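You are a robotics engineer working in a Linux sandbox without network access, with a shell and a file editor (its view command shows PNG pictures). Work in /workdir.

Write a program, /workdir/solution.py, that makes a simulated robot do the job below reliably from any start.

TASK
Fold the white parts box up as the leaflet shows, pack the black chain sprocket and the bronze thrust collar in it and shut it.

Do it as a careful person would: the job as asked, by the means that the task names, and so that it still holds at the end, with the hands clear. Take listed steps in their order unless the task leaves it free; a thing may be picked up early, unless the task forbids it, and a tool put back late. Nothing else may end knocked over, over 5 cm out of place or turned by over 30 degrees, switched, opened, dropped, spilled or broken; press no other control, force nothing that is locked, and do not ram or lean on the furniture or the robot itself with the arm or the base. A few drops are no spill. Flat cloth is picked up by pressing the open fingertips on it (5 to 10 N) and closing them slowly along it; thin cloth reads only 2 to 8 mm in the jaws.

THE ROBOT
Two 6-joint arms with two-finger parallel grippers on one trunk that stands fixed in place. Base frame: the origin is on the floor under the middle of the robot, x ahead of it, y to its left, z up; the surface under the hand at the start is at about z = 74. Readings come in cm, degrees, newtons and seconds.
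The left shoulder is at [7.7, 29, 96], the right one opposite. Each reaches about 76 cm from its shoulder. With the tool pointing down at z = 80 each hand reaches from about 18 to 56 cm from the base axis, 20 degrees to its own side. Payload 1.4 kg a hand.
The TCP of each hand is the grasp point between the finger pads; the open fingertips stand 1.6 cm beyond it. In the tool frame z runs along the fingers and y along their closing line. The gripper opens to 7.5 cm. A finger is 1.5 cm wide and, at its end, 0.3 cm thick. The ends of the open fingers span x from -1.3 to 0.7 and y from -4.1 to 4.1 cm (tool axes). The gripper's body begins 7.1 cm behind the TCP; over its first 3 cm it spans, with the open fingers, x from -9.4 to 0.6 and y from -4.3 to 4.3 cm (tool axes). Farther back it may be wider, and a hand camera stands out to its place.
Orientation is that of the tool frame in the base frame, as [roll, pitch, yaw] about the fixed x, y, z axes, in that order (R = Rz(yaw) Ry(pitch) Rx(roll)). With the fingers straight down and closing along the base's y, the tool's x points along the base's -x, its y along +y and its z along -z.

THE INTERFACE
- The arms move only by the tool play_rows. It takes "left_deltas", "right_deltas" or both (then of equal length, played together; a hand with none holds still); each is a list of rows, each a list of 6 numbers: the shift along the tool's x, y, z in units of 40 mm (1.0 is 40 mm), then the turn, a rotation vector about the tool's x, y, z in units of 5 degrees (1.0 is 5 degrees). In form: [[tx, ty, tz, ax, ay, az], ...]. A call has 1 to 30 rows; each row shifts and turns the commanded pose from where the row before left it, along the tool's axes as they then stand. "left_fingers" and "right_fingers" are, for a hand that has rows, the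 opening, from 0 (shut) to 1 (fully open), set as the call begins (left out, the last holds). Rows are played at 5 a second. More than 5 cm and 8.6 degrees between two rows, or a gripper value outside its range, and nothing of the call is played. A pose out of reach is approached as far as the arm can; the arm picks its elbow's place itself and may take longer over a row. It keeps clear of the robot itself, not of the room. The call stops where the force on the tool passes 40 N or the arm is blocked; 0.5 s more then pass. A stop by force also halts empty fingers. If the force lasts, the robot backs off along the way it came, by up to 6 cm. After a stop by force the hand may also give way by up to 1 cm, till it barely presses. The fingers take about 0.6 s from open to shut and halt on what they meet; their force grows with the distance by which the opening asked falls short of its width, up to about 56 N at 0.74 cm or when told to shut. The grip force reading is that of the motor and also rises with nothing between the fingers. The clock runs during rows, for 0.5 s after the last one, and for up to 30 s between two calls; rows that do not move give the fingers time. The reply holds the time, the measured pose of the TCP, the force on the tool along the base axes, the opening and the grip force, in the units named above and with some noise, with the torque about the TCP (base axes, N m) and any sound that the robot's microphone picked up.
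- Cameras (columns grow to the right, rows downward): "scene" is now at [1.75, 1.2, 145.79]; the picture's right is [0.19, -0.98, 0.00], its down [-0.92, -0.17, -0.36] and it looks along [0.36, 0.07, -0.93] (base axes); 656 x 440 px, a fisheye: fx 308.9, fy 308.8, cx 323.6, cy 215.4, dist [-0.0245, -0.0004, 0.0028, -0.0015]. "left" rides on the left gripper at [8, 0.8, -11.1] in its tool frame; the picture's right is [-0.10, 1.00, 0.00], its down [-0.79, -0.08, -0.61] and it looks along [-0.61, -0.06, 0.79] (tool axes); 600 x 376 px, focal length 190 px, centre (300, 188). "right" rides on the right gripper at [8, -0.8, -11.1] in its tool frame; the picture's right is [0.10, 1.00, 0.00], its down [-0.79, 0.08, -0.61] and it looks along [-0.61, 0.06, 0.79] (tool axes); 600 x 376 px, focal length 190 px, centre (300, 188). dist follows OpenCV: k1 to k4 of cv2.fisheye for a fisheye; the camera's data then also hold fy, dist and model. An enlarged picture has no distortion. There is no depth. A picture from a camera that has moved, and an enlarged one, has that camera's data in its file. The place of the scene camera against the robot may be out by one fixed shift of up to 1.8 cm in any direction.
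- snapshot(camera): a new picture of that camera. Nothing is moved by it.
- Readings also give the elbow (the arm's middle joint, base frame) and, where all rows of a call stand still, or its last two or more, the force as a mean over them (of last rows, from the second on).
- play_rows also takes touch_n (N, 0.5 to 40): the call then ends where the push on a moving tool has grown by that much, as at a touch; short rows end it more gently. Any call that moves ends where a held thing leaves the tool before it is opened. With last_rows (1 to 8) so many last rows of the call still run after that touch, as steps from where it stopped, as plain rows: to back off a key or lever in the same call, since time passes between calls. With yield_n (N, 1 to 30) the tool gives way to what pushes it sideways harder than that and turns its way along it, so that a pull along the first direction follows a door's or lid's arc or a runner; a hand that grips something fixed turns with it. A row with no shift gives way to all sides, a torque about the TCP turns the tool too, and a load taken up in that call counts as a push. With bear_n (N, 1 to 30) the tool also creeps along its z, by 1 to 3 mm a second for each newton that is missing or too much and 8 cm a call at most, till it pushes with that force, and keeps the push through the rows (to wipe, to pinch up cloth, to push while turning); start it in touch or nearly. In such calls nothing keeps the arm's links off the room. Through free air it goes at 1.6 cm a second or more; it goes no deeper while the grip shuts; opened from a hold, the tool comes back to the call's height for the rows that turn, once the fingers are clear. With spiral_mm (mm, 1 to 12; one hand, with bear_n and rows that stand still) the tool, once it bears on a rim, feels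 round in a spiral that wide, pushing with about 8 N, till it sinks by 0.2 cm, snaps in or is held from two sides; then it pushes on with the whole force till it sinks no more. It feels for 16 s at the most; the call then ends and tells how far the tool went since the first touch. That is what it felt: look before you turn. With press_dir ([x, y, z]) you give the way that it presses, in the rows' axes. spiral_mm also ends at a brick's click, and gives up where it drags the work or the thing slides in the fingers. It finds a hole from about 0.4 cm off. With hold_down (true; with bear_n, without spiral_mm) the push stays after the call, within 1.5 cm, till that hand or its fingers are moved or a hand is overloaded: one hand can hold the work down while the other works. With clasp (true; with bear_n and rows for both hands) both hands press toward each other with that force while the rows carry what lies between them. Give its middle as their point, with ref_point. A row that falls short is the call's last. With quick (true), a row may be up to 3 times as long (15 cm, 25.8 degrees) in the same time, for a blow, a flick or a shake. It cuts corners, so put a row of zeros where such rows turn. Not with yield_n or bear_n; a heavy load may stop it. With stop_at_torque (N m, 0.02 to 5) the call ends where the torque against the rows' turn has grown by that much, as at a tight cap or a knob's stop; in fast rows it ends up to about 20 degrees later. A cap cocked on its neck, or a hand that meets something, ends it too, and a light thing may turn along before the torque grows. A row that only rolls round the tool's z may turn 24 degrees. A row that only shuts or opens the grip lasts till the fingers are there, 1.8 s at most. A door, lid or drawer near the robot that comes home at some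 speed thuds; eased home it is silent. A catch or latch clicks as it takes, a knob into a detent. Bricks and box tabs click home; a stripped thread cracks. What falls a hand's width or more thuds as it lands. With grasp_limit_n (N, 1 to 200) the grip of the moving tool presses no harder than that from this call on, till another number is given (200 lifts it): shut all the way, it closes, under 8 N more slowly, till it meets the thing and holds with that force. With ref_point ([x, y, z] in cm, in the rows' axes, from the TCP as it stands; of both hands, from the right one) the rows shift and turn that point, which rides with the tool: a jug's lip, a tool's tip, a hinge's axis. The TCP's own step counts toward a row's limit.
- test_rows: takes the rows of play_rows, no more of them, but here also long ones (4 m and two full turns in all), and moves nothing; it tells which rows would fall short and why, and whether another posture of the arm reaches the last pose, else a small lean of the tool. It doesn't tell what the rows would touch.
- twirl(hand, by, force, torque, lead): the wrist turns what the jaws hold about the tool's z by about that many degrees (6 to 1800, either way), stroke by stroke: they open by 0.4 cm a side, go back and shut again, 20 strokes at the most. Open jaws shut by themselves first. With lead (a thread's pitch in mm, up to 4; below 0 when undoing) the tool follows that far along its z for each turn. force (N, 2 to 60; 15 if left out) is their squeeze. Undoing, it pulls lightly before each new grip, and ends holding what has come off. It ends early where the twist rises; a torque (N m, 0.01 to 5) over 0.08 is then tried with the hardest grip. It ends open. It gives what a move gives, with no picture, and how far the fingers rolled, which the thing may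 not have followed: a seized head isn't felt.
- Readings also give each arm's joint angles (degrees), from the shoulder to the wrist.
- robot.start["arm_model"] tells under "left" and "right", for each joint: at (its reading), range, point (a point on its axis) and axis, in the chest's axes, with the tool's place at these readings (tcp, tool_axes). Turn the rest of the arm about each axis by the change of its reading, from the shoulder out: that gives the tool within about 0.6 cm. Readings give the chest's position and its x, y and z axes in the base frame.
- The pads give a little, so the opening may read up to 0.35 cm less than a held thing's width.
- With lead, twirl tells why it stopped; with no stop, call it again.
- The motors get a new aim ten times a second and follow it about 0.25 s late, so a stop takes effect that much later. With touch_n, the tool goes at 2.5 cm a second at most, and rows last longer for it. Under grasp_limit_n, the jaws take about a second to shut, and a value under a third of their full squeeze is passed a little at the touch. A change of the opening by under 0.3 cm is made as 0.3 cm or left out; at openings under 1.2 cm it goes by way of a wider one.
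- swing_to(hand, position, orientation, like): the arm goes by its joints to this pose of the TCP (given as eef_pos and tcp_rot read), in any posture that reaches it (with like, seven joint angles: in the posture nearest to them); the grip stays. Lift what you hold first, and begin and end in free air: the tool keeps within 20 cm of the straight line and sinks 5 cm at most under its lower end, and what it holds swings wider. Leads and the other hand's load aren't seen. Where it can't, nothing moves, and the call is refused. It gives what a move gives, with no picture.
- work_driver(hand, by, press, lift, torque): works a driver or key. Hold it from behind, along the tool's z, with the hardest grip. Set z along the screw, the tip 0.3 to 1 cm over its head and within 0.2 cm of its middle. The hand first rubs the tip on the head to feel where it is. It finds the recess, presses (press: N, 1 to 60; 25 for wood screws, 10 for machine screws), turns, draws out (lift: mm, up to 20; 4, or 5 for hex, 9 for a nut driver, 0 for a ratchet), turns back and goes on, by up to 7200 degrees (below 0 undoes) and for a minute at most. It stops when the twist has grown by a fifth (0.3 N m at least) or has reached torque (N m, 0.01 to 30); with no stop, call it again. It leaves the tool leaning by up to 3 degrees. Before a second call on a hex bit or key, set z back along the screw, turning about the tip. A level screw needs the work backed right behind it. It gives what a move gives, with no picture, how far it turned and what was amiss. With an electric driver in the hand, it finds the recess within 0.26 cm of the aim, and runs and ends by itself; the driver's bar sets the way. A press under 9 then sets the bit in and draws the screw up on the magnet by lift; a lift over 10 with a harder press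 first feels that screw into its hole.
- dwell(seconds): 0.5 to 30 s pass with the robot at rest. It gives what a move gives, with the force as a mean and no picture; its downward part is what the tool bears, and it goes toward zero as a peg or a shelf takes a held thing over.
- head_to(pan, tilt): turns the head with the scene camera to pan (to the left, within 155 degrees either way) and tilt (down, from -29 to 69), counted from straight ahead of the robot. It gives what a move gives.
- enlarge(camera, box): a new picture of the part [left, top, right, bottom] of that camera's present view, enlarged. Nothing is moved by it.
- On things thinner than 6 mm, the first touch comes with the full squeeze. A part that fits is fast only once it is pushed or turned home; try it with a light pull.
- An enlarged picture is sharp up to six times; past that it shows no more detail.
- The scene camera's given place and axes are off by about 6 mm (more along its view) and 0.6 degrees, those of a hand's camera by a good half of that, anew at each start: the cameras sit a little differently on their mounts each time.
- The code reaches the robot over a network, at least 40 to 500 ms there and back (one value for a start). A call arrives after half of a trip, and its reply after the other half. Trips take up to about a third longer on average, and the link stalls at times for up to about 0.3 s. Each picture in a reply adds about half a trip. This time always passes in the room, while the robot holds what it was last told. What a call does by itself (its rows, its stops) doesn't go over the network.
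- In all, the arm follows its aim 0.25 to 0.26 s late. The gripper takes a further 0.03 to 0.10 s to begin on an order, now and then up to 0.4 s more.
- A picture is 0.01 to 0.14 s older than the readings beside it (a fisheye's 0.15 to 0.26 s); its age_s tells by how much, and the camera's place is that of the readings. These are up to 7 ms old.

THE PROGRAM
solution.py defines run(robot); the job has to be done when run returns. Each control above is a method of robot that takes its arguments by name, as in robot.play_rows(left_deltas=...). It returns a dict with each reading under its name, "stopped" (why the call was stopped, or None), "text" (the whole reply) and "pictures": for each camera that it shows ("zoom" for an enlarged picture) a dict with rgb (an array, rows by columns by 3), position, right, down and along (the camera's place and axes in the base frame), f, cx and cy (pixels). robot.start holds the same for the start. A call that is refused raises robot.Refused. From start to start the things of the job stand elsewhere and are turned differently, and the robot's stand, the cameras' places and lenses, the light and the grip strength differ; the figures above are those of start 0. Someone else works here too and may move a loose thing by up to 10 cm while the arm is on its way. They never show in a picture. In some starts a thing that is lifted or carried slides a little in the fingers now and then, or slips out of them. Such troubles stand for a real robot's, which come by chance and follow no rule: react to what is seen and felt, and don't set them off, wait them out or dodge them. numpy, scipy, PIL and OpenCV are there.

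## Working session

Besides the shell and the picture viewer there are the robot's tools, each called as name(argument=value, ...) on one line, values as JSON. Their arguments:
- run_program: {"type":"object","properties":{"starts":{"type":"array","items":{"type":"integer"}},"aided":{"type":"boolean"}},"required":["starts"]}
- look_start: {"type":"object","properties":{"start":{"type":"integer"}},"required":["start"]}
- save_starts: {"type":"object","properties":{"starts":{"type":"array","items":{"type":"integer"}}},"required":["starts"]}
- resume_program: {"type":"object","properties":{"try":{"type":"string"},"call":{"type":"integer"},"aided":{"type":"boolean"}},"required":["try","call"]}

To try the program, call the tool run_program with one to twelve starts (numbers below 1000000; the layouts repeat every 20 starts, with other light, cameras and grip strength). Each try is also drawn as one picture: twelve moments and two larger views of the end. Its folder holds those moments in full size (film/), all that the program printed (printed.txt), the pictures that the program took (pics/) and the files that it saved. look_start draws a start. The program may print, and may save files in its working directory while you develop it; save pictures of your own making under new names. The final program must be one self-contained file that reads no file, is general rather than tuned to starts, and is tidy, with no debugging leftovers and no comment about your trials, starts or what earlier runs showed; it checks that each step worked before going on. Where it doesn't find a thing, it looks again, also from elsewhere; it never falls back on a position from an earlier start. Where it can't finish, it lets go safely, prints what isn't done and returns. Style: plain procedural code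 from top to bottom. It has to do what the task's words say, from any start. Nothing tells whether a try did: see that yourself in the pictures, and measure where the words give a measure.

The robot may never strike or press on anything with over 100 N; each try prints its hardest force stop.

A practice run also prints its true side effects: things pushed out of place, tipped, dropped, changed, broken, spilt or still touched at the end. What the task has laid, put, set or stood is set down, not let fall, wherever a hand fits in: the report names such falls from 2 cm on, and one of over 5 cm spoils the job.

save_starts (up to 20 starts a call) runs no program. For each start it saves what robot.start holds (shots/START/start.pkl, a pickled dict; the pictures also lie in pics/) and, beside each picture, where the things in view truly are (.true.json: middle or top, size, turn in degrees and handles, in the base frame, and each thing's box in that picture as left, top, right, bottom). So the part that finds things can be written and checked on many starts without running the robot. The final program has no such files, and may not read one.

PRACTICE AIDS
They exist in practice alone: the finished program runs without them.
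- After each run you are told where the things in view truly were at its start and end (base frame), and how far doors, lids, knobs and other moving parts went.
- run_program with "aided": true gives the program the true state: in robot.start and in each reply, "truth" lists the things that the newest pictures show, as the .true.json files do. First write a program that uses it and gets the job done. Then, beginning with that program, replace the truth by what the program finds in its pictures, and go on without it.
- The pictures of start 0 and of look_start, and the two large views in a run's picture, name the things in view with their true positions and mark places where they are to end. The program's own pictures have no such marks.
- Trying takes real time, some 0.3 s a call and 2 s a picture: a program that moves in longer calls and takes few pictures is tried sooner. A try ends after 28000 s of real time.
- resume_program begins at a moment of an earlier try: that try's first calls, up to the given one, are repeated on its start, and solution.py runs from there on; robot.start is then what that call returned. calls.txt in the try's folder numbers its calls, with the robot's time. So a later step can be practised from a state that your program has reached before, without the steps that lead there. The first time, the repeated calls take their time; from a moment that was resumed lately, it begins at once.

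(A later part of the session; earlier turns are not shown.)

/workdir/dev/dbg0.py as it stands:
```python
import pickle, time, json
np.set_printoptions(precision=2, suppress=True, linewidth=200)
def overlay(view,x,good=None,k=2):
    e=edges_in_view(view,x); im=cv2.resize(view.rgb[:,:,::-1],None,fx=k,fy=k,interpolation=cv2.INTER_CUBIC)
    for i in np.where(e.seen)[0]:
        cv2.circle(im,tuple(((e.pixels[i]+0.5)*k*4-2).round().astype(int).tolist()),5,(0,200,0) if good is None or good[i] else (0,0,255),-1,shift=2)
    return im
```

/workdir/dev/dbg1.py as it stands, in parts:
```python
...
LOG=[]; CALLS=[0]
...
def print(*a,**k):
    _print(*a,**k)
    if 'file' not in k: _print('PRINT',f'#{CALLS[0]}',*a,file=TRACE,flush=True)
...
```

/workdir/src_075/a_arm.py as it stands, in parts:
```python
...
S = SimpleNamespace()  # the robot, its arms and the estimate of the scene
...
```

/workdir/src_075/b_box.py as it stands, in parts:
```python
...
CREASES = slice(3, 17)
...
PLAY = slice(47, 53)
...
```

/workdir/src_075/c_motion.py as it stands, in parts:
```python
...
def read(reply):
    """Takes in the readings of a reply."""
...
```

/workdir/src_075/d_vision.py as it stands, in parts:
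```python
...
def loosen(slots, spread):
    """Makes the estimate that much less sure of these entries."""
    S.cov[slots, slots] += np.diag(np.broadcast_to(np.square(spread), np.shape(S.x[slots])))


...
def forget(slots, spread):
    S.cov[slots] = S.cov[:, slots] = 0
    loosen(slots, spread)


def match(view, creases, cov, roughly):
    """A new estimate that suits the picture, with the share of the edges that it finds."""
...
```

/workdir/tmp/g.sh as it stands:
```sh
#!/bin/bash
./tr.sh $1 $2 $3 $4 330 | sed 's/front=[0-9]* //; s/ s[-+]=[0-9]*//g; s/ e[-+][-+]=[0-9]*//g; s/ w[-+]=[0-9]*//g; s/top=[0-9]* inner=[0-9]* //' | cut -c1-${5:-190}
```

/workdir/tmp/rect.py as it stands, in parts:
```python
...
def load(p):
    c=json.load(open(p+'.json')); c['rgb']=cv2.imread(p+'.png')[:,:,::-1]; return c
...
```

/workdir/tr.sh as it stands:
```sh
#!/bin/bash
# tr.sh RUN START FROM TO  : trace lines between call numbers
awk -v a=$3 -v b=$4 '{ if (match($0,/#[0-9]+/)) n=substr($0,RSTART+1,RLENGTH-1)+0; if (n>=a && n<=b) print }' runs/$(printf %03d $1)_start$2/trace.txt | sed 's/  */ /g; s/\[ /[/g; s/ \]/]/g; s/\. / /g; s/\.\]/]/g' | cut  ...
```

View /workdir/runs/076_start27/film.png

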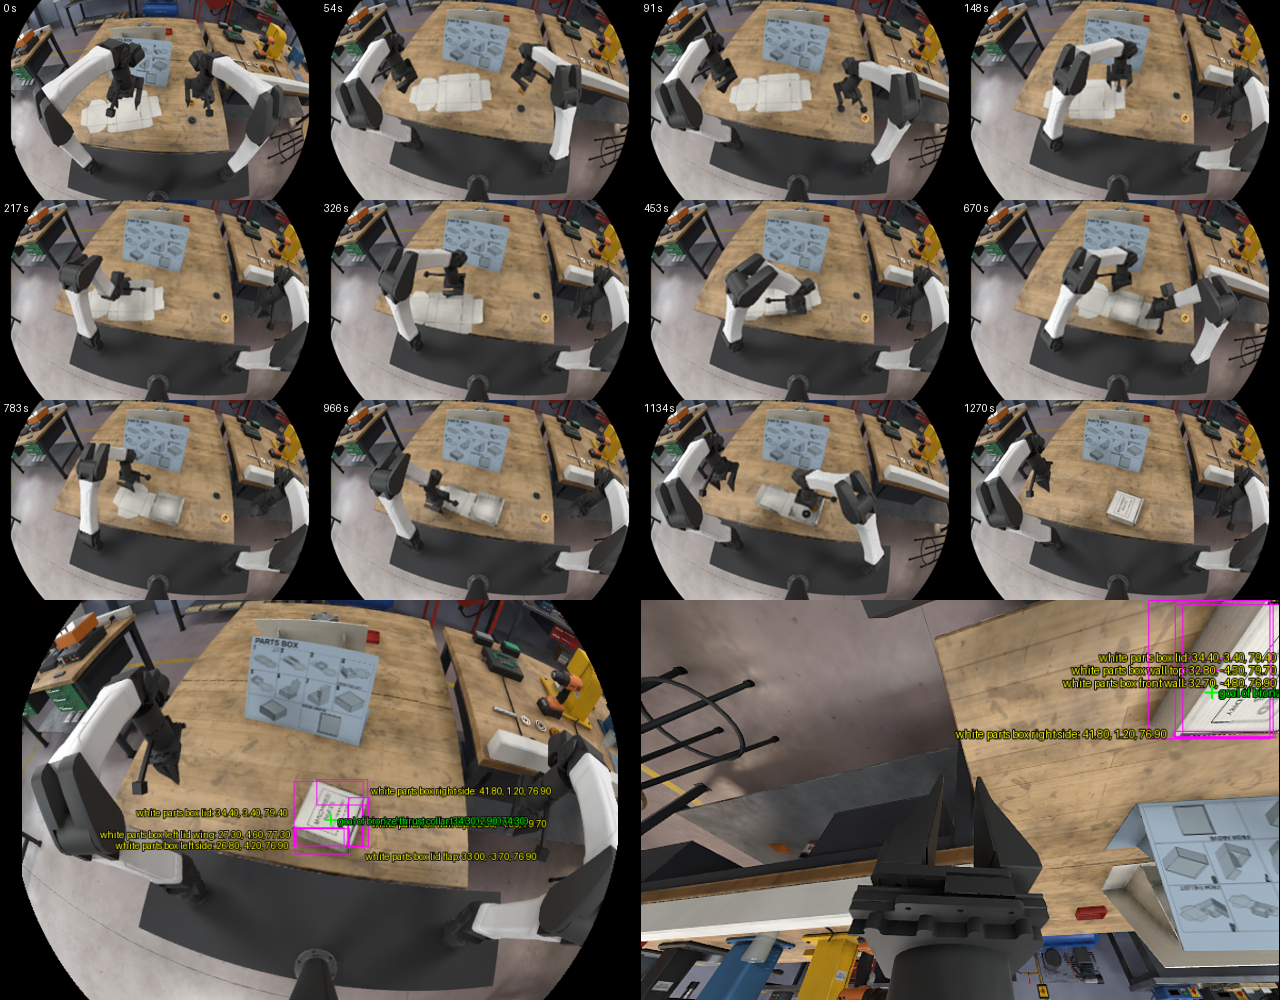

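```bash
cd /workdir; for s in 19:490 18:655 25:486 30:673; do echo "=== $s"; bash tmp/g.sh 76 ${s%:*} ${s#*:} 999 150 | grep 'look\|PRINT\|==' | grep -v 'CHECK\|let_go\|carry' | sed 's/B\[.*//' | head -16; done
```

```text
=== 19:490
== 1051 #490 pack flap=57 
 look 58 #492 r ok=True 106/0.71 dpose [1.6 -0.7] -0.9 {'top': -4.5, 'inner': 3.0} 0.2s 
 look 59 #498 r ok=True 110/0.82 dpose [1.6 -0.8] -0.8 {'top': -4.4, 'inner': 3.0} 0.1s 
 look 60 #501 l ok=True 334/0.83 dpose [1.6 -0.7] -0.8 {'top': -4.7, 'inner': 3.1} 0.1s flap=57 
 look 61 #506 l ok=True 331/0.83 dpose [1.6 -0.6] -0.8 {'top': -4.9, 'inner': 3.1} 0.2s flap=57 
 look 62 #514 l ok=True 297/0.82 dpose [1.7 -0.4] -0.3 {'top': -5.1, 'inner': 3.0} 0.9s back=19 lid=3 flap=55 
== 1113 #514 lift_lid lid l back=19 lid=3 flap=55 
== 1134 #522 swing_lid lid l back=90 lid=56 flap=58 
 look 63 #523 r ok=True 74/0.70 dpose [1.6 -0.7] 0.4 {'top': -5.2, 'inner': 3.0} 0.9s back=90 lid=56 flap=58 
 look 64 #524 r ok=True 79/0.75 dpose [1.5 -0.8] -0.4 {'front': 2.2, 'top': -5.2, 'inner': 2.9} 0.7s back=90 lid=56 flap=58 
 look 65 #526 r ok=True 61/0.60 dpose [1.2 -0.4] -0.4 {'top': -5.2, 'inner': 2.9} 0.8s back=90 lid=66 flap=58 
 look 66 #537 r ok=False 0/0.00 dpose [0.7 -0.8] 0.6 {'top': -5.4, 'inner': 3.1, 'flap': 32.3} 0.6s back=90 lid=82 flap=58 
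PRINT #537 the lid isn't seen; trying again
 look 67 #549 s ok=False 0/0.00 dpose [0.7 -2.3] -7.8 {'top': -5.3, 'inner': 3.1, 'back': 40.9, 'lid': 30.3, 'e-+': 3.0, 'e++': 3.6} 15.4s back=49 lid
 look 68 #551 s ok=True 98/0.67 dpose [1.7 -1.3] -2.1 {'front': 2.5, 'top': -5.3, 'inner': 3.2, 'back': -7.8, 'lid': 5.7, 'e-+': 3.0, 'e++': 3.6} 16.2
 look 69 #553 l ok=True 105/0.70 dpose [1.5 -0.1] 0.2 {'top': -5.3, 'inner': 3.2, 'e-+': 3.0} 2.4s back=49 lid=51 flap=54 
=== 18:655
== 1260 #655 pack 
 look 83 #658 l ok=True 71/0.69 dpose [-0.1 0.2] -1.0 {} 0.2s 
 look 84 #664 l ok=True 102/0.78 dpose [-0.1 0.3] -0.7 {} 0.2s 
 look 85 #667 r ok=True 333/0.83 dpose [0.1 0.2] -0.4 {} 0.2s top=80 flap=59 
 look 86 #671 r ok=True 329/0.83 dpose [0.2 0.2] -0.4 {} 0.1s flap=59 
 look 87 #679 r ok=True 295/0.84 dpose [0.2 0.1] -0.2 {} 0.8s flap=58 
== 1318 #679 lift_lid lid r flap=58 
== 1338 #687 swing_lid lid r back=90 lid=55 flap=60 
 look 88 #688 l ok=True 72/0.86 dpose [0 0.2] -0.9 {} 0.4s back=90 lid=55 flap=60 
 look 89 #689 l ok=True 79/0.93 dpose [-0 0.2] -0.7 {} 0.4s back=90 lid=55 flap=60 
 look 90 #691 l ok=True 98/0.96 dpose [-0 0.2] -0.6 {'back': -2.5, 'lid': 2.2} 0.3s back=90 lid=67 flap=60 
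 look 91 #702 l ok=False 0/0.00 dpose [-0.3 0.9] -0.6 {'back': -2.4, 'flap': 33.1} 0.5s back=90 lid=83 flap=57 
PRINT #702 the lid isn't seen; trying again
 look 92 #714 s ok=True 184/0.95 dpose [-0 0.3] -0.4 {'back': -2.1, 'flap': 6.0, 'e-+': 3.8, 'e++': 3.8} 6.9s back=36 lid=37 flap=52 
 look 93 #716 r ok=False 0/0.00 dpose [-0 0.3] -0.4 {'back': -2.1, 'flap': 6.0, 'e-+': 3.8, 'e++': 3.8} 2.2s back=36 lid=37 flap=52 
PRINT #716 the box isn't seen; trying again
=== 25:486
== 1023 #486 pack 
 look 56 #489 l ok=True 335/0.89 dpose [2 -2.2] -2.6 {'top': -13.0, 'inner': 9.7, 'flap': -2.8} 0.1s flap=56 
 look 57 #494 l ok=True 325/0.90 dpose [1.9 -2.2] -2.6 {'front': -4.1, 'top': -13.4, 'inner': 9.8, 'flap': -2.7, 's+': -2.0} 0.1s flap=56 
 look 58 #502 l ok=True 297/0.88 dpose [1.9 -2.2] -2.5 {'front': -3.0, 'top': -13.7, 'inner': 9.8, 'lid': -3.4} 1.0s lid=5 flap=52 
== 1066 #502 lift_lid lid l lid=5 flap=52 
== 1086 #510 swing_lid lid l back=90 lid=56 flap=56 
 look 59 #511 r ok=True 80/0.73 dpose [1.7 -2.3] -3.1 {'front': -2.6, 'top': -13.7, 'inner': 9.9, 'back': -2.6, 'lid': 2.6, 'flap': -3.6, 'w+': -2.1} 
 look 60 #512 r ok=True 82/0.75 dpose [1.7 -2.3] -3.3 {'front': -2.5, 'top': -13.7, 'inner': 9.9, 'back': -3.2, 'lid': 3.1, 'flap': -3.1, 'w+': -2.1} 
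 look 61 #514 r ok=True 80/0.64 dpose [1.7 -1.8] -3.1 {'front': -2.1, 'top': -13.7, 'inner': 9.9, 'back': -3.2, 'lid': 3.5, 'flap': -3.2, 'w+': -2.1} 
 look 62 #525 r ok=False 0/0.00 dpose [1.5 -3.7] -0.1 {'front': -2.1, 'top': -13.7, 'inner': 9.8, 'back': -2.7, 'flap': 37.7} 0.9s back=90 lid=84 flap
PRINT #525 the lid isn't seen; trying again
 look 63 #537 s ok=True 169/0.79 dpose [0.7 -1.1] -0.9 {'top': -13.8, 'inner': 9.8, 'flap': 3.6, 'e-+': 4.4, 'e++': 3.6} 16.8s back=34 lid=38 flap=48 
 look 64 #539 l ok=True 144/0.72 dpose [1.8 -2.2] -2.9 {'top': -14.2, 'inner': 9.8, 'back': 7.7, 'lid': -11.2, 'flap': 3.5, 'e-+': 4.2, 'e++': 3.6} 2.
 look 65 #544 l ok=True 134/0.71 dpose [1.9 -2.3] -2.9 {'front': -3.1, 'top': -14.6, 'inner': 9.8, 'back': 7.3, 'lid': -10.8, 'flap': 3.4, 'e-+': 4.2,
== 1159 #544 lift_lid lid l back=35 lid=38 flap=48 
== 1174 #551 swing_lid lid l back=67 lid=56 flap=48 
=== 30:673
== 1240 #673 pack 
 look 75 #676 l ok=True 331/0.86 dpose [-0.8 0.1] 0.2 {'top': -11.7, 'inner': 10.5, 'flap': -4.0} 0.1s flap=56 
 look 76 #681 l ok=True 327/0.88 dpose [-0.8 0.1] 0.1 {'top': -11.8, 'inner': 10.5, 'flap': -3.8} 0.2s flap=56 
 look 77 #689 l ok=True 280/0.82 dpose [-0.9 0.1] 0.5 {'top': -11.9, 'inner': 10.6} 0.8s back=13 lid=12 flap=52 
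== 1277 #689 lift_lid lid l back=13 lid=12 flap=52 
== 1295 #697 swing_lid lid l back=90 lid=58 flap=56 
 look 78 #698 r ok=True 80/0.73 dpose [-1.6 0.1] 0.4 {'top': -12.0, 'inner': 10.5, 'flap': -3.3, 's-': 2.1} 0.6s back=90 lid=58 flap=56 
 look 79 #699 r ok=True 80/0.73 dpose [-1.6 0.1] 0.3 {'top': -12.0, 'inner': 10.5, 'flap': -3.0, 's-': 2.1} 0.6s back=90 lid=58 flap=56 
 look 80 #701 r ok=True 79/0.69 dpose [-1.5 0.1] 0.1 {'top': -12.0, 'inner': 10.5, 'flap': -2.7, 's-': 2.1} 0.6s back=90 lid=65 flap=56 
 look 81 #712 r ok=True 80/0.65 dpose [-1.4 0.2] 0.5 {'top': -12.0, 'inner': 10.5, 'flap': 34.0, 's-': 2.1} 1.0s back=89 lid=83 flap=56 
 look 82 #714 r ok=True 104/0.94 dpose [-1.1 0.1] 0.5 {'top': -12.0, 'inner': 10.5, 's-': 2.1} 0.4s back=89 lid=83 flap=56 
 look 83 #717 r ok=True 99/0.86 dpose [-1.4 0.9] 0.5 {'top': -12.0, 'inner': 10.4, 'back': 4.6, 'lid': -4.8, 'flap': -3.5, 's-': 2.1} 0.2s back=86 lid
 look 84 #728 r ok=True 83/0.68 dpose [-1.4 0.3] 0.5 {'top': -12.0, 'inner': 10.5, 'back': 2.8, 'lid': -2.9, 'flap': 40.3, 's-': 2.1} 0.5s back=87 lid
 look 85 #730 r ok=True 93/0.96 dpose [-1.2 0.3] 0.4 {'top': -12.0, 'inner': 10.5, 'back': 2.6, 'lid': -2.8, 'flap': 2.6, 's-': 2.1} 0.2s back=88 lid=
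 look 86 #733 r ok=True 120/0.89 dpose [-1.3 0.8] 0.4 {'top': -12.0, 'inner': 10.5, 'back': 6.9, 'lid': -6.9, 'flap': 2.6, 's-': 2.1} 0.5s back=86 lid
 look 87 #744 r ok=True 77/0.67 dpose [-1.4 0.1] 0.4 {'top': -11.9, 'inner': 10.5, 'back': 3.4, 'lid': -3.2, 'flap': 41.0, 's-': 2.2, 'w-': 2.1} 0.5s 
```

```bash
cd /workdir; for s in 19:524:537 18:689:702 25:512:525 30:699:712 27:520:550 11:640:672; do IFS=: read a b c <<< "$s"; echo "=== $a"; bash tmp/g.sh 76 $a $b $c 250 | grep 'push_flap\|lower_lid\|press_home' | grep -v == | sed 's/B\[.*//; s/op 0.00 g [0-9]*//' | head -12; done
```

```text
=== 19
#525 lower_lid:5 l [-1.2 1.1 9.3] d [0.4 0.5 -0.2] F [-3 5 3]  back=90 lid=66 flap=58 
#527 lower_lid:5 l [-0.9 0.7 9.2] d [0.5 0.5 -0.2] F [-3 4 3]  back=90 lid=66 flap=58 
#528 push_flap:3 r [-1.2 -7.4 7.9] d [-0 -0.5 0.1] F [-0 -3 3]  back=86 lid=74 flap=78 
#529 push_flap:7 r [-1.2 -5.6 7.4] d [0.2 -1 -0.2] F [0 -4 3]  back=86 lid=75 flap=90 
#530 lower_lid:5 l [-0.8 0.4 8.8] d [0.5 0.5 0.2] F [-2 5 6]  back=86 lid=75 flap=90 
#531 push_flap:7 r [-1.2 -5.7 6.9] d [0.2 -0.9 -0.2] F [-0 -2 3]  back=87 lid=74 flap=91 
#532 lower_lid:5 l [-0.8 0.2 8.4] d [0.5 0.2 0.7] F [-5 7 8]  back=90 lid=70 flap=96 
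#533 push_flap:7 r [-1.2 -6.3 6.8] d [-0 -0.7 -0.3] F [-0 0 2]  back=90 lid=70 flap=95 
#534 lower_lid:5 l [-0.8 0 8] d [1 -0 1.2] F [-5 8 9]  back=90 lid=70 flap=94 
#535 push_flap:9 r [-1.2 -12.5 10.5] d [0.1 0 -0.3] F [-1 0 -3]  back=90 lid=78 flap=58 
#536 lower_lid:5 l [-0.8 -0.1 7.4] d [0.6 -0 0] F [-0 2 2]  back=90 lid=82 flap=58 
=== 18
#690 lower_lid:5 r [1.1 0.7 9] d [-0.1 0.3 0.2] F [3 5 3]  back=90 lid=67 flap=60 
#692 lower_lid:5 r [1.1 0.8 9] d [0 0.2 0.2] F [2 2 -1]  back=90 lid=67 flap=60 
#693 push_flap:3 l [1.2 -7.2 7.9] d [-0.1 -0.3 0.1] F [0 -1 2]  back=86 lid=74 flap=80 
#694 push_flap:7 l [1.3 -5.8 7.4] d [-0 -0.3 -0.1] F [2 -2 3]  back=86 lid=75 flap=88 
#695 lower_lid:5 r [1.1 0.5 8.6] d [-0.1 0.2 0.6] F [3 6 7]  back=87 lid=74 flap=89 
#696 push_flap:7 l [1.3 -5.9 6.9] d [-0.2 -0.4 -0.1] F [-0 -1 3]  back=88 lid=73 flap=90 
#697 lower_lid:5 r [1.1 0.3 8.1] d [-0.3 -0.1 1.2] F [4 6 8]  back=90 lid=70 flap=93 
#698 push_flap:7 l [1.3 -6.5 6.8] d [0.2 -0.3 -0.3] F [4 -0 2]  back=90 lid=70 flap=91 
#699 lower_lid:5 r [1.1 0.1 7.7] d [-0.6 -0.2 1.6] F [6 8 9]  back=90 lid=70 flap=90 
#700 push_flap:9 l [1.2 -12.5 10.5] d [0.1 -0.1 -0.1] F [0 1 -2]  back=90 lid=79 flap=60 
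#701 lower_lid:5 r [1.1 -0 7.1] d [-0.2 -0 0.3] F [2 4 3]  back=90 lid=83 flap=57 
=== 25
#513 lower_lid:5 l [-1.2 0.8 9.1] d [0.2 0.5 -0] F [-3 4 2]  back=90 lid=67 flap=56 
#515 lower_lid:5 l [-1.2 0.4 9.3] d [0.3 0.2 -0.1] F [-1 1 -2]  back=90 lid=65 flap=56 
#516 push_flap:3 r [-1.2 -7.1 7.9] d [-0.1 -0 0.3] F [1 -2 3]  back=86 lid=74 flap=78 
#517 push_flap:7 r [-1.1 -6.1 7.2] d [-0.2 -0 0.4] F [-5 -3 1]  back=86 lid=76 flap=78 
#518 lower_lid:5 l [-1.2 0.2 8.8] d [0.3 0 0.3] F [-3 3 3]  back=86 lid=78 flap=76 
#519 push_flap:7 r [-1.1 -6.2 6.7] d [-0.1 -0.1 0.3] F [0 0 3]  back=87 lid=80 flap=70 
#520 lower_lid:5 l [-1.1 -0 8.4] d [0.2 0.1 0] F [-1 1 2]  back=87 lid=82 flap=66 
#521 push_flap:7 r [-1.1 -6.8 6.6] d [-0.3 -0 0.1] F [-0 1 3]  back=87 lid=82 flap=59 
#522 lower_lid:5 l [-1.1 -0.2 7.9] d [0.1 0 0.1] F [1 2 3]  back=89 lid=82 flap=57 
#523 push_flap:9 r [-1.2 -12.5 10.5] d [-0.1 -0.1 -0.2] F [-0 -0 -2]  back=89 lid=82 flap=57 
#524 lower_lid:5 l [-1.1 -0.4 7.4] d [0.1 0 0.1] F [1 1 3]  back=90 lid=84 flap=52 
=== 30
#700 lower_lid:5 l [-0.8 0.9 9.3] d [0.2 0.3 -0.1] F [-3 4 2]  back=90 lid=65 flap=56 
#702 lower_lid:5 l [-0.8 0.8 9.1] d [0.3 0.3 0] F [-2 3 2]  back=90 lid=66 flap=56 
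#703 push_flap:3 r [-1.2 -7.3 7.9] d [0 -0.4 0.2] F [0 -2 3]  back=86 lid=72 flap=74 
#704 push_flap:7 r [-1.2 -5.7 7.3] d [0.2 -0.6 0.1] F [-4 -3 2]  back=86 lid=74 flap=90 
#705 lower_lid:5 l [-0.8 0.7 8.7] d [0.3 0.1 0.3] F [-3 4 6]  back=86 lid=75 flap=89 
#706 push_flap:7 r [-1.2 -5.8 6.8] d [0.1 -0.6 0.1] F [0 -1 2]  back=86 lid=75 flap=89 
#707 lower_lid:5 l [-0.9 0.5 8.2] d [0.3 -0 0.7] F [-6 6 10]  back=90 lid=71 flap=93 
#708 push_flap:7 r [-1.2 -6.4 6.7] d [-0.3 -0.2 0.1] F [-1 0 2]  back=90 lid=71 flap=94 
#709 lower_lid:5 l [-0.9 0.3 7.7] d [0.6 -0.2 1.3] F [-5 8 10]  back=90 lid=70 flap=93 
#710 push_flap:9 r [-1.2 -12.5 10.5] d [-0.1 -0 -0.2] F [-0 1 -3]  back=89 lid=78 flap=56 
#711 lower_lid:5 l [-0.9 0.1 7.2] d [0.4 -0.1 0.3] F [1 1 3]  back=89 lid=83 flap=56 
=== 27
#529 lower_lid:5 l [-1.3 1.2 9.6] d [0.1 0.5 -0.3] F [0 1 4]  back=90 lid=65 flap=56 
#531 lower_lid:5 l [-1.3 1.2 9.5] d [0.1 0.5 -0.3] F [-0 2 4]  back=90 lid=67 flap=56 
#532 push_flap:3 r [-1.2 -7.2 7.9] d [-0 -0.1 -0.1] F [-3 -3 3]  back=86 lid=74 flap=81 
#533 push_flap:7 r [-1.2 -6 7.6] d [0.1 -0.6 -0.3] F [-4 -4 2]  back=86 lid=74 flap=97 
#534 lower_lid:5 l [-1.3 1 9.1] d [-0 0.4 -0.5] F [1 1 4]  back=86 lid=77 flap=94 
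#535 push_flap:7 r [-1.2 -6.1 7.1] d [0.2 -0.5 -0.3] F [0 0 3]  back=86 lid=77 flap=94 
#536 lower_lid:5 l [-1.3 0.8 8.7] d [-0 0.4 -0.5] F [1 1 5]  back=87 lid=80 flap=94 
#537 push_flap:7 r [-1.2 -6.7 7] d [-0.2 -0.1 -0.3] F [3 1 -3]  back=87 lid=80 flap=94 
#538 lower_lid:5 l [-1.3 0.7 8.3] d [-0 0.4 -0.5] F [1 1 3]  back=87 lid=83 flap=93 
#539 push_flap:9 r [-1.2 -12.5 10.5] d [0.1 -0 0.2] F [0 2 -3]  back=87 lid=83 flap=93 
#540 lower_lid:5 l [-1.3 0.5 7.8] d [-0 0.5 -0.4] F [1 1 4]  back=87 lid=86 flap=92 
#545 lower_lid:5 l [-1.2 0.2 6.9] d [-0 0.4 -0.4] F [0 2 5]  back=89 lid=91 flap=89 
=== 11
#651 lower_lid:5 l [-2.8 0.6 8.3] d [0.5 0.2 0.3] F [1 3 4]  back=90 lid=67 flap=55 
#653 lower_lid:5 l [-2.7 1.1 8.5] d [0.5 0.2 0.2] F [1 -1 -2]  back=90 lid=67 flap=55 
#654 push_flap:3 r [-1.2 -7.4 7.9] d [-0.4 -0.2 -0.1] F [-4 -2 2]  back=86 lid=74 flap=79 
#655 push_flap:7 r [-0.8 -5.9 7.6] d [-0.1 -0.6 -0.4] F [-3 -3 2]  back=86 lid=74 flap=97 
#656 lower_lid:5 l [-2.8 0.9 8.1] d [0.2 0 0.1] F [2 1 4]  back=86 lid=79 flap=94 
#657 push_flap:7 r [-0.8 -6 7.1] d [-0.1 -0.4 -0.4] F [1 -1 2]  back=86 lid=79 flap=94 
#658 lower_lid:5 l [-2.8 0.8 7.6] d [0.2 0.2 0.2] F [0 0 4]  back=87 lid=81 flap=94 
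#659 push_flap:7 r [-0.8 -6.6 7] d [-0.1 -0.3 -0.5] F [2 1 -0]  back=87 lid=81 flap=94 
#660 lower_lid:5 l [-2.8 0.7 7.2] d [0.3 0.1 0.1] F [1 2 5]  back=87 lid=85 flap=92 
#661 push_flap:9 r [-1.2 -12.5 10.5] d [0.3 -0.3 -0.1] F [0 1 -2]  back=87 lid=85 flap=92 
#662 lower_lid:5 l [-2.8 0.6 6.7] d [0.3 0.1 0.2] F [0 0 6]  back=87 lid=88 flap=91 
#667 lower_lid:5 l [-2.8 -0 6.2] d [0.3 0.1 0.3] F [1 1 5]  back=88 lid=92 flap=88 
```

```bash
cd /workdir; export OMP_NUM_THREADS=1; for s in 19:527:536 18:692:701 25:515:524 30:702:711 27:531:540 11:653:662; do IFS=: read a b c <<< "$s"; echo "$a: $(./tr.sh 76 $a $b $c 400 | grep 'push_flap\|lower_lid' | grep -o 'B\[[^]]*\]' | cut -c3-12 | tr '\n' ' ')"; done
cat > tmp/ov.py <<'EOF'
# ov.py RUN START:LOOK ... : replays looks, montage of overlays (fit with the true creases if it fails)
import sys,json,pickle,glob,time
src=''.join(open(f).read() for f in sorted(glob.glob('src/[a-y]_*.py')))
exec(compile(src,'SRC','exec')); exec(open('dev/dbg0.py').read())
ims=[]; cache={}
for a in sys.argv[2:]:
    s,k=map(int,a.split(':'))
    if s not in cache: cache[s]=pickle.load(open(f'runs/{int(sys.argv[1]):03d}_start{s}/log.pkl','rb'))
    S.arms,LOG,S.table_edge=cache[s]; v,x0,c0,cr,xt,ro=LOG[k]
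    S.x,S.cov=x0.copy(),c0.copy(); S.x[PLAY]=0; forget(PLAY,np.radians([0.1,0.1,0.1,0.25,0.25,0.25])); loosen(CREASES,0.02*(S.x[CREASES]>0.1))
    b=match(v,cr,S.cov,ro); print(a,v.name,f'{b.good.sum()}/{b.share:.2f}',cr,np.degrees(b.x[3:17]).round(),'\n   true',np.degrees(xt[3:17]).round(),(b.x-xt)[:3])
    im=overlay(v,b.x,b.good,2); ims.append(cv2.resize(im,(900,564),interpolation=cv2.INTER_AREA))
if len(ims)%2: ims.append(ims[0]*0)
cv2.imwrite('tmp/a.png',np.vstack([np.hstack(ims[i:i+2]) for i in range(0,len(ims),2)]))
EOF
python3 tmp/ov.py 76 19:65 19:66 18:93 25:61
```

```text
19: 42.2, -1.5 42.2, -1.5 42.2, -0.7 42.2, -0.6 42.2, -0.6 42.2, -0.6 42.3, -0.7 42.6, -1.0 42.7, -1.1 42.7, -1.1 
18: 41.1, 3.0, 41.1, 3.0, 41.0, 1.9, 41.0, 1.9, 41.0, 1.9, 41.1, 2.0, 41.2, 2.1, 41.4, 2.2, 41.4, 2.3, 41.4, 2.3, 
25: 38.5, 2.0, 38.6, 2.7, 38.7, 3.8, 38.7, 3.8, 38.7, 3.9, 38.7, 3.9, 38.7, 3.9, 38.7, 3.9, 38.7, 3.9, 38.7, 3.9, 
30: 40.1, 3.3, 40.1, 3.3, 39.9, 4.0, 39.9, 4.0, 39.9, 4.0, 39.9, 4.0, 40.0, 4.0, 40.2, 3.8, 40.3, 3.7, 40.3, 3.7, 
27: 34.3, 2.5, 34.3, 2.5, 34.3, 2.5, 34.3, 2.7, 34.3, 2.7, 34.3, 2.7, 34.3, 2.7, 34.3, 2.7, 34.3, 2.7, 34.3, 2.7, 
11: 34.1, -0.2 34.1, -0.2 34.2, 0.0, 34.1, 0.2, 34.1, 0.2, 34.1, 0.2, 34.1, 0.2, 34.1, 0.2, 34.1, 0.2, 34.1, 0.2, 
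19:65 right 61/0.60 {'lid': (36, 96)} [ 91.  77. 100.  90.  66.  56.  91.  94.  90.  90.  90.  93.  90.  90.] 
   true [90. 82. 97. 90. 66. 58. 90. 92. 90. 90. 89. 93. 90. 90.] [ 1.18 -0.4  -0.01]
19:66 right 40/0.38 {'lid': (36, 96)} [ 91.  77. 100.  90.  87.  90.  91.  94.  90.  90.  89.  93.  90.  90.] 
   true [90. 82. 97. 90. 82. 58. 90. 92. 90. 90. 89. 92. 90. 90.] [ 1.31 -0.8  -0.  ]
18:93 right 109/0.53 {'back': (np.float64(19.373275015741463), np.float64(49.37327501574146)), 'lid': (np.float64(23.2927325473985), np.float64(53.2927325473985))} [ 91.  79. 100.  38.  32.  58.  90.  91.  90.  90.  92.  95.  90.  90.] 
   true [90. 80. 99. 36. 37. 52. 89. 91. 90. 86. 90. 93. 90. 86.] [ 0.03  0.26 -0.01]
25:61 right 80/0.64 {'lid': (36, 96)} [ 87.  75. 100.  87.  70.  53.  91.  95.  90.  90.  87.  92.  90.  90.] 
   true [90. 89. 91. 90. 66. 56. 90. 93. 90. 90. 87. 94. 90. 90.] [ 1.72 -1.8  -0.05]
```

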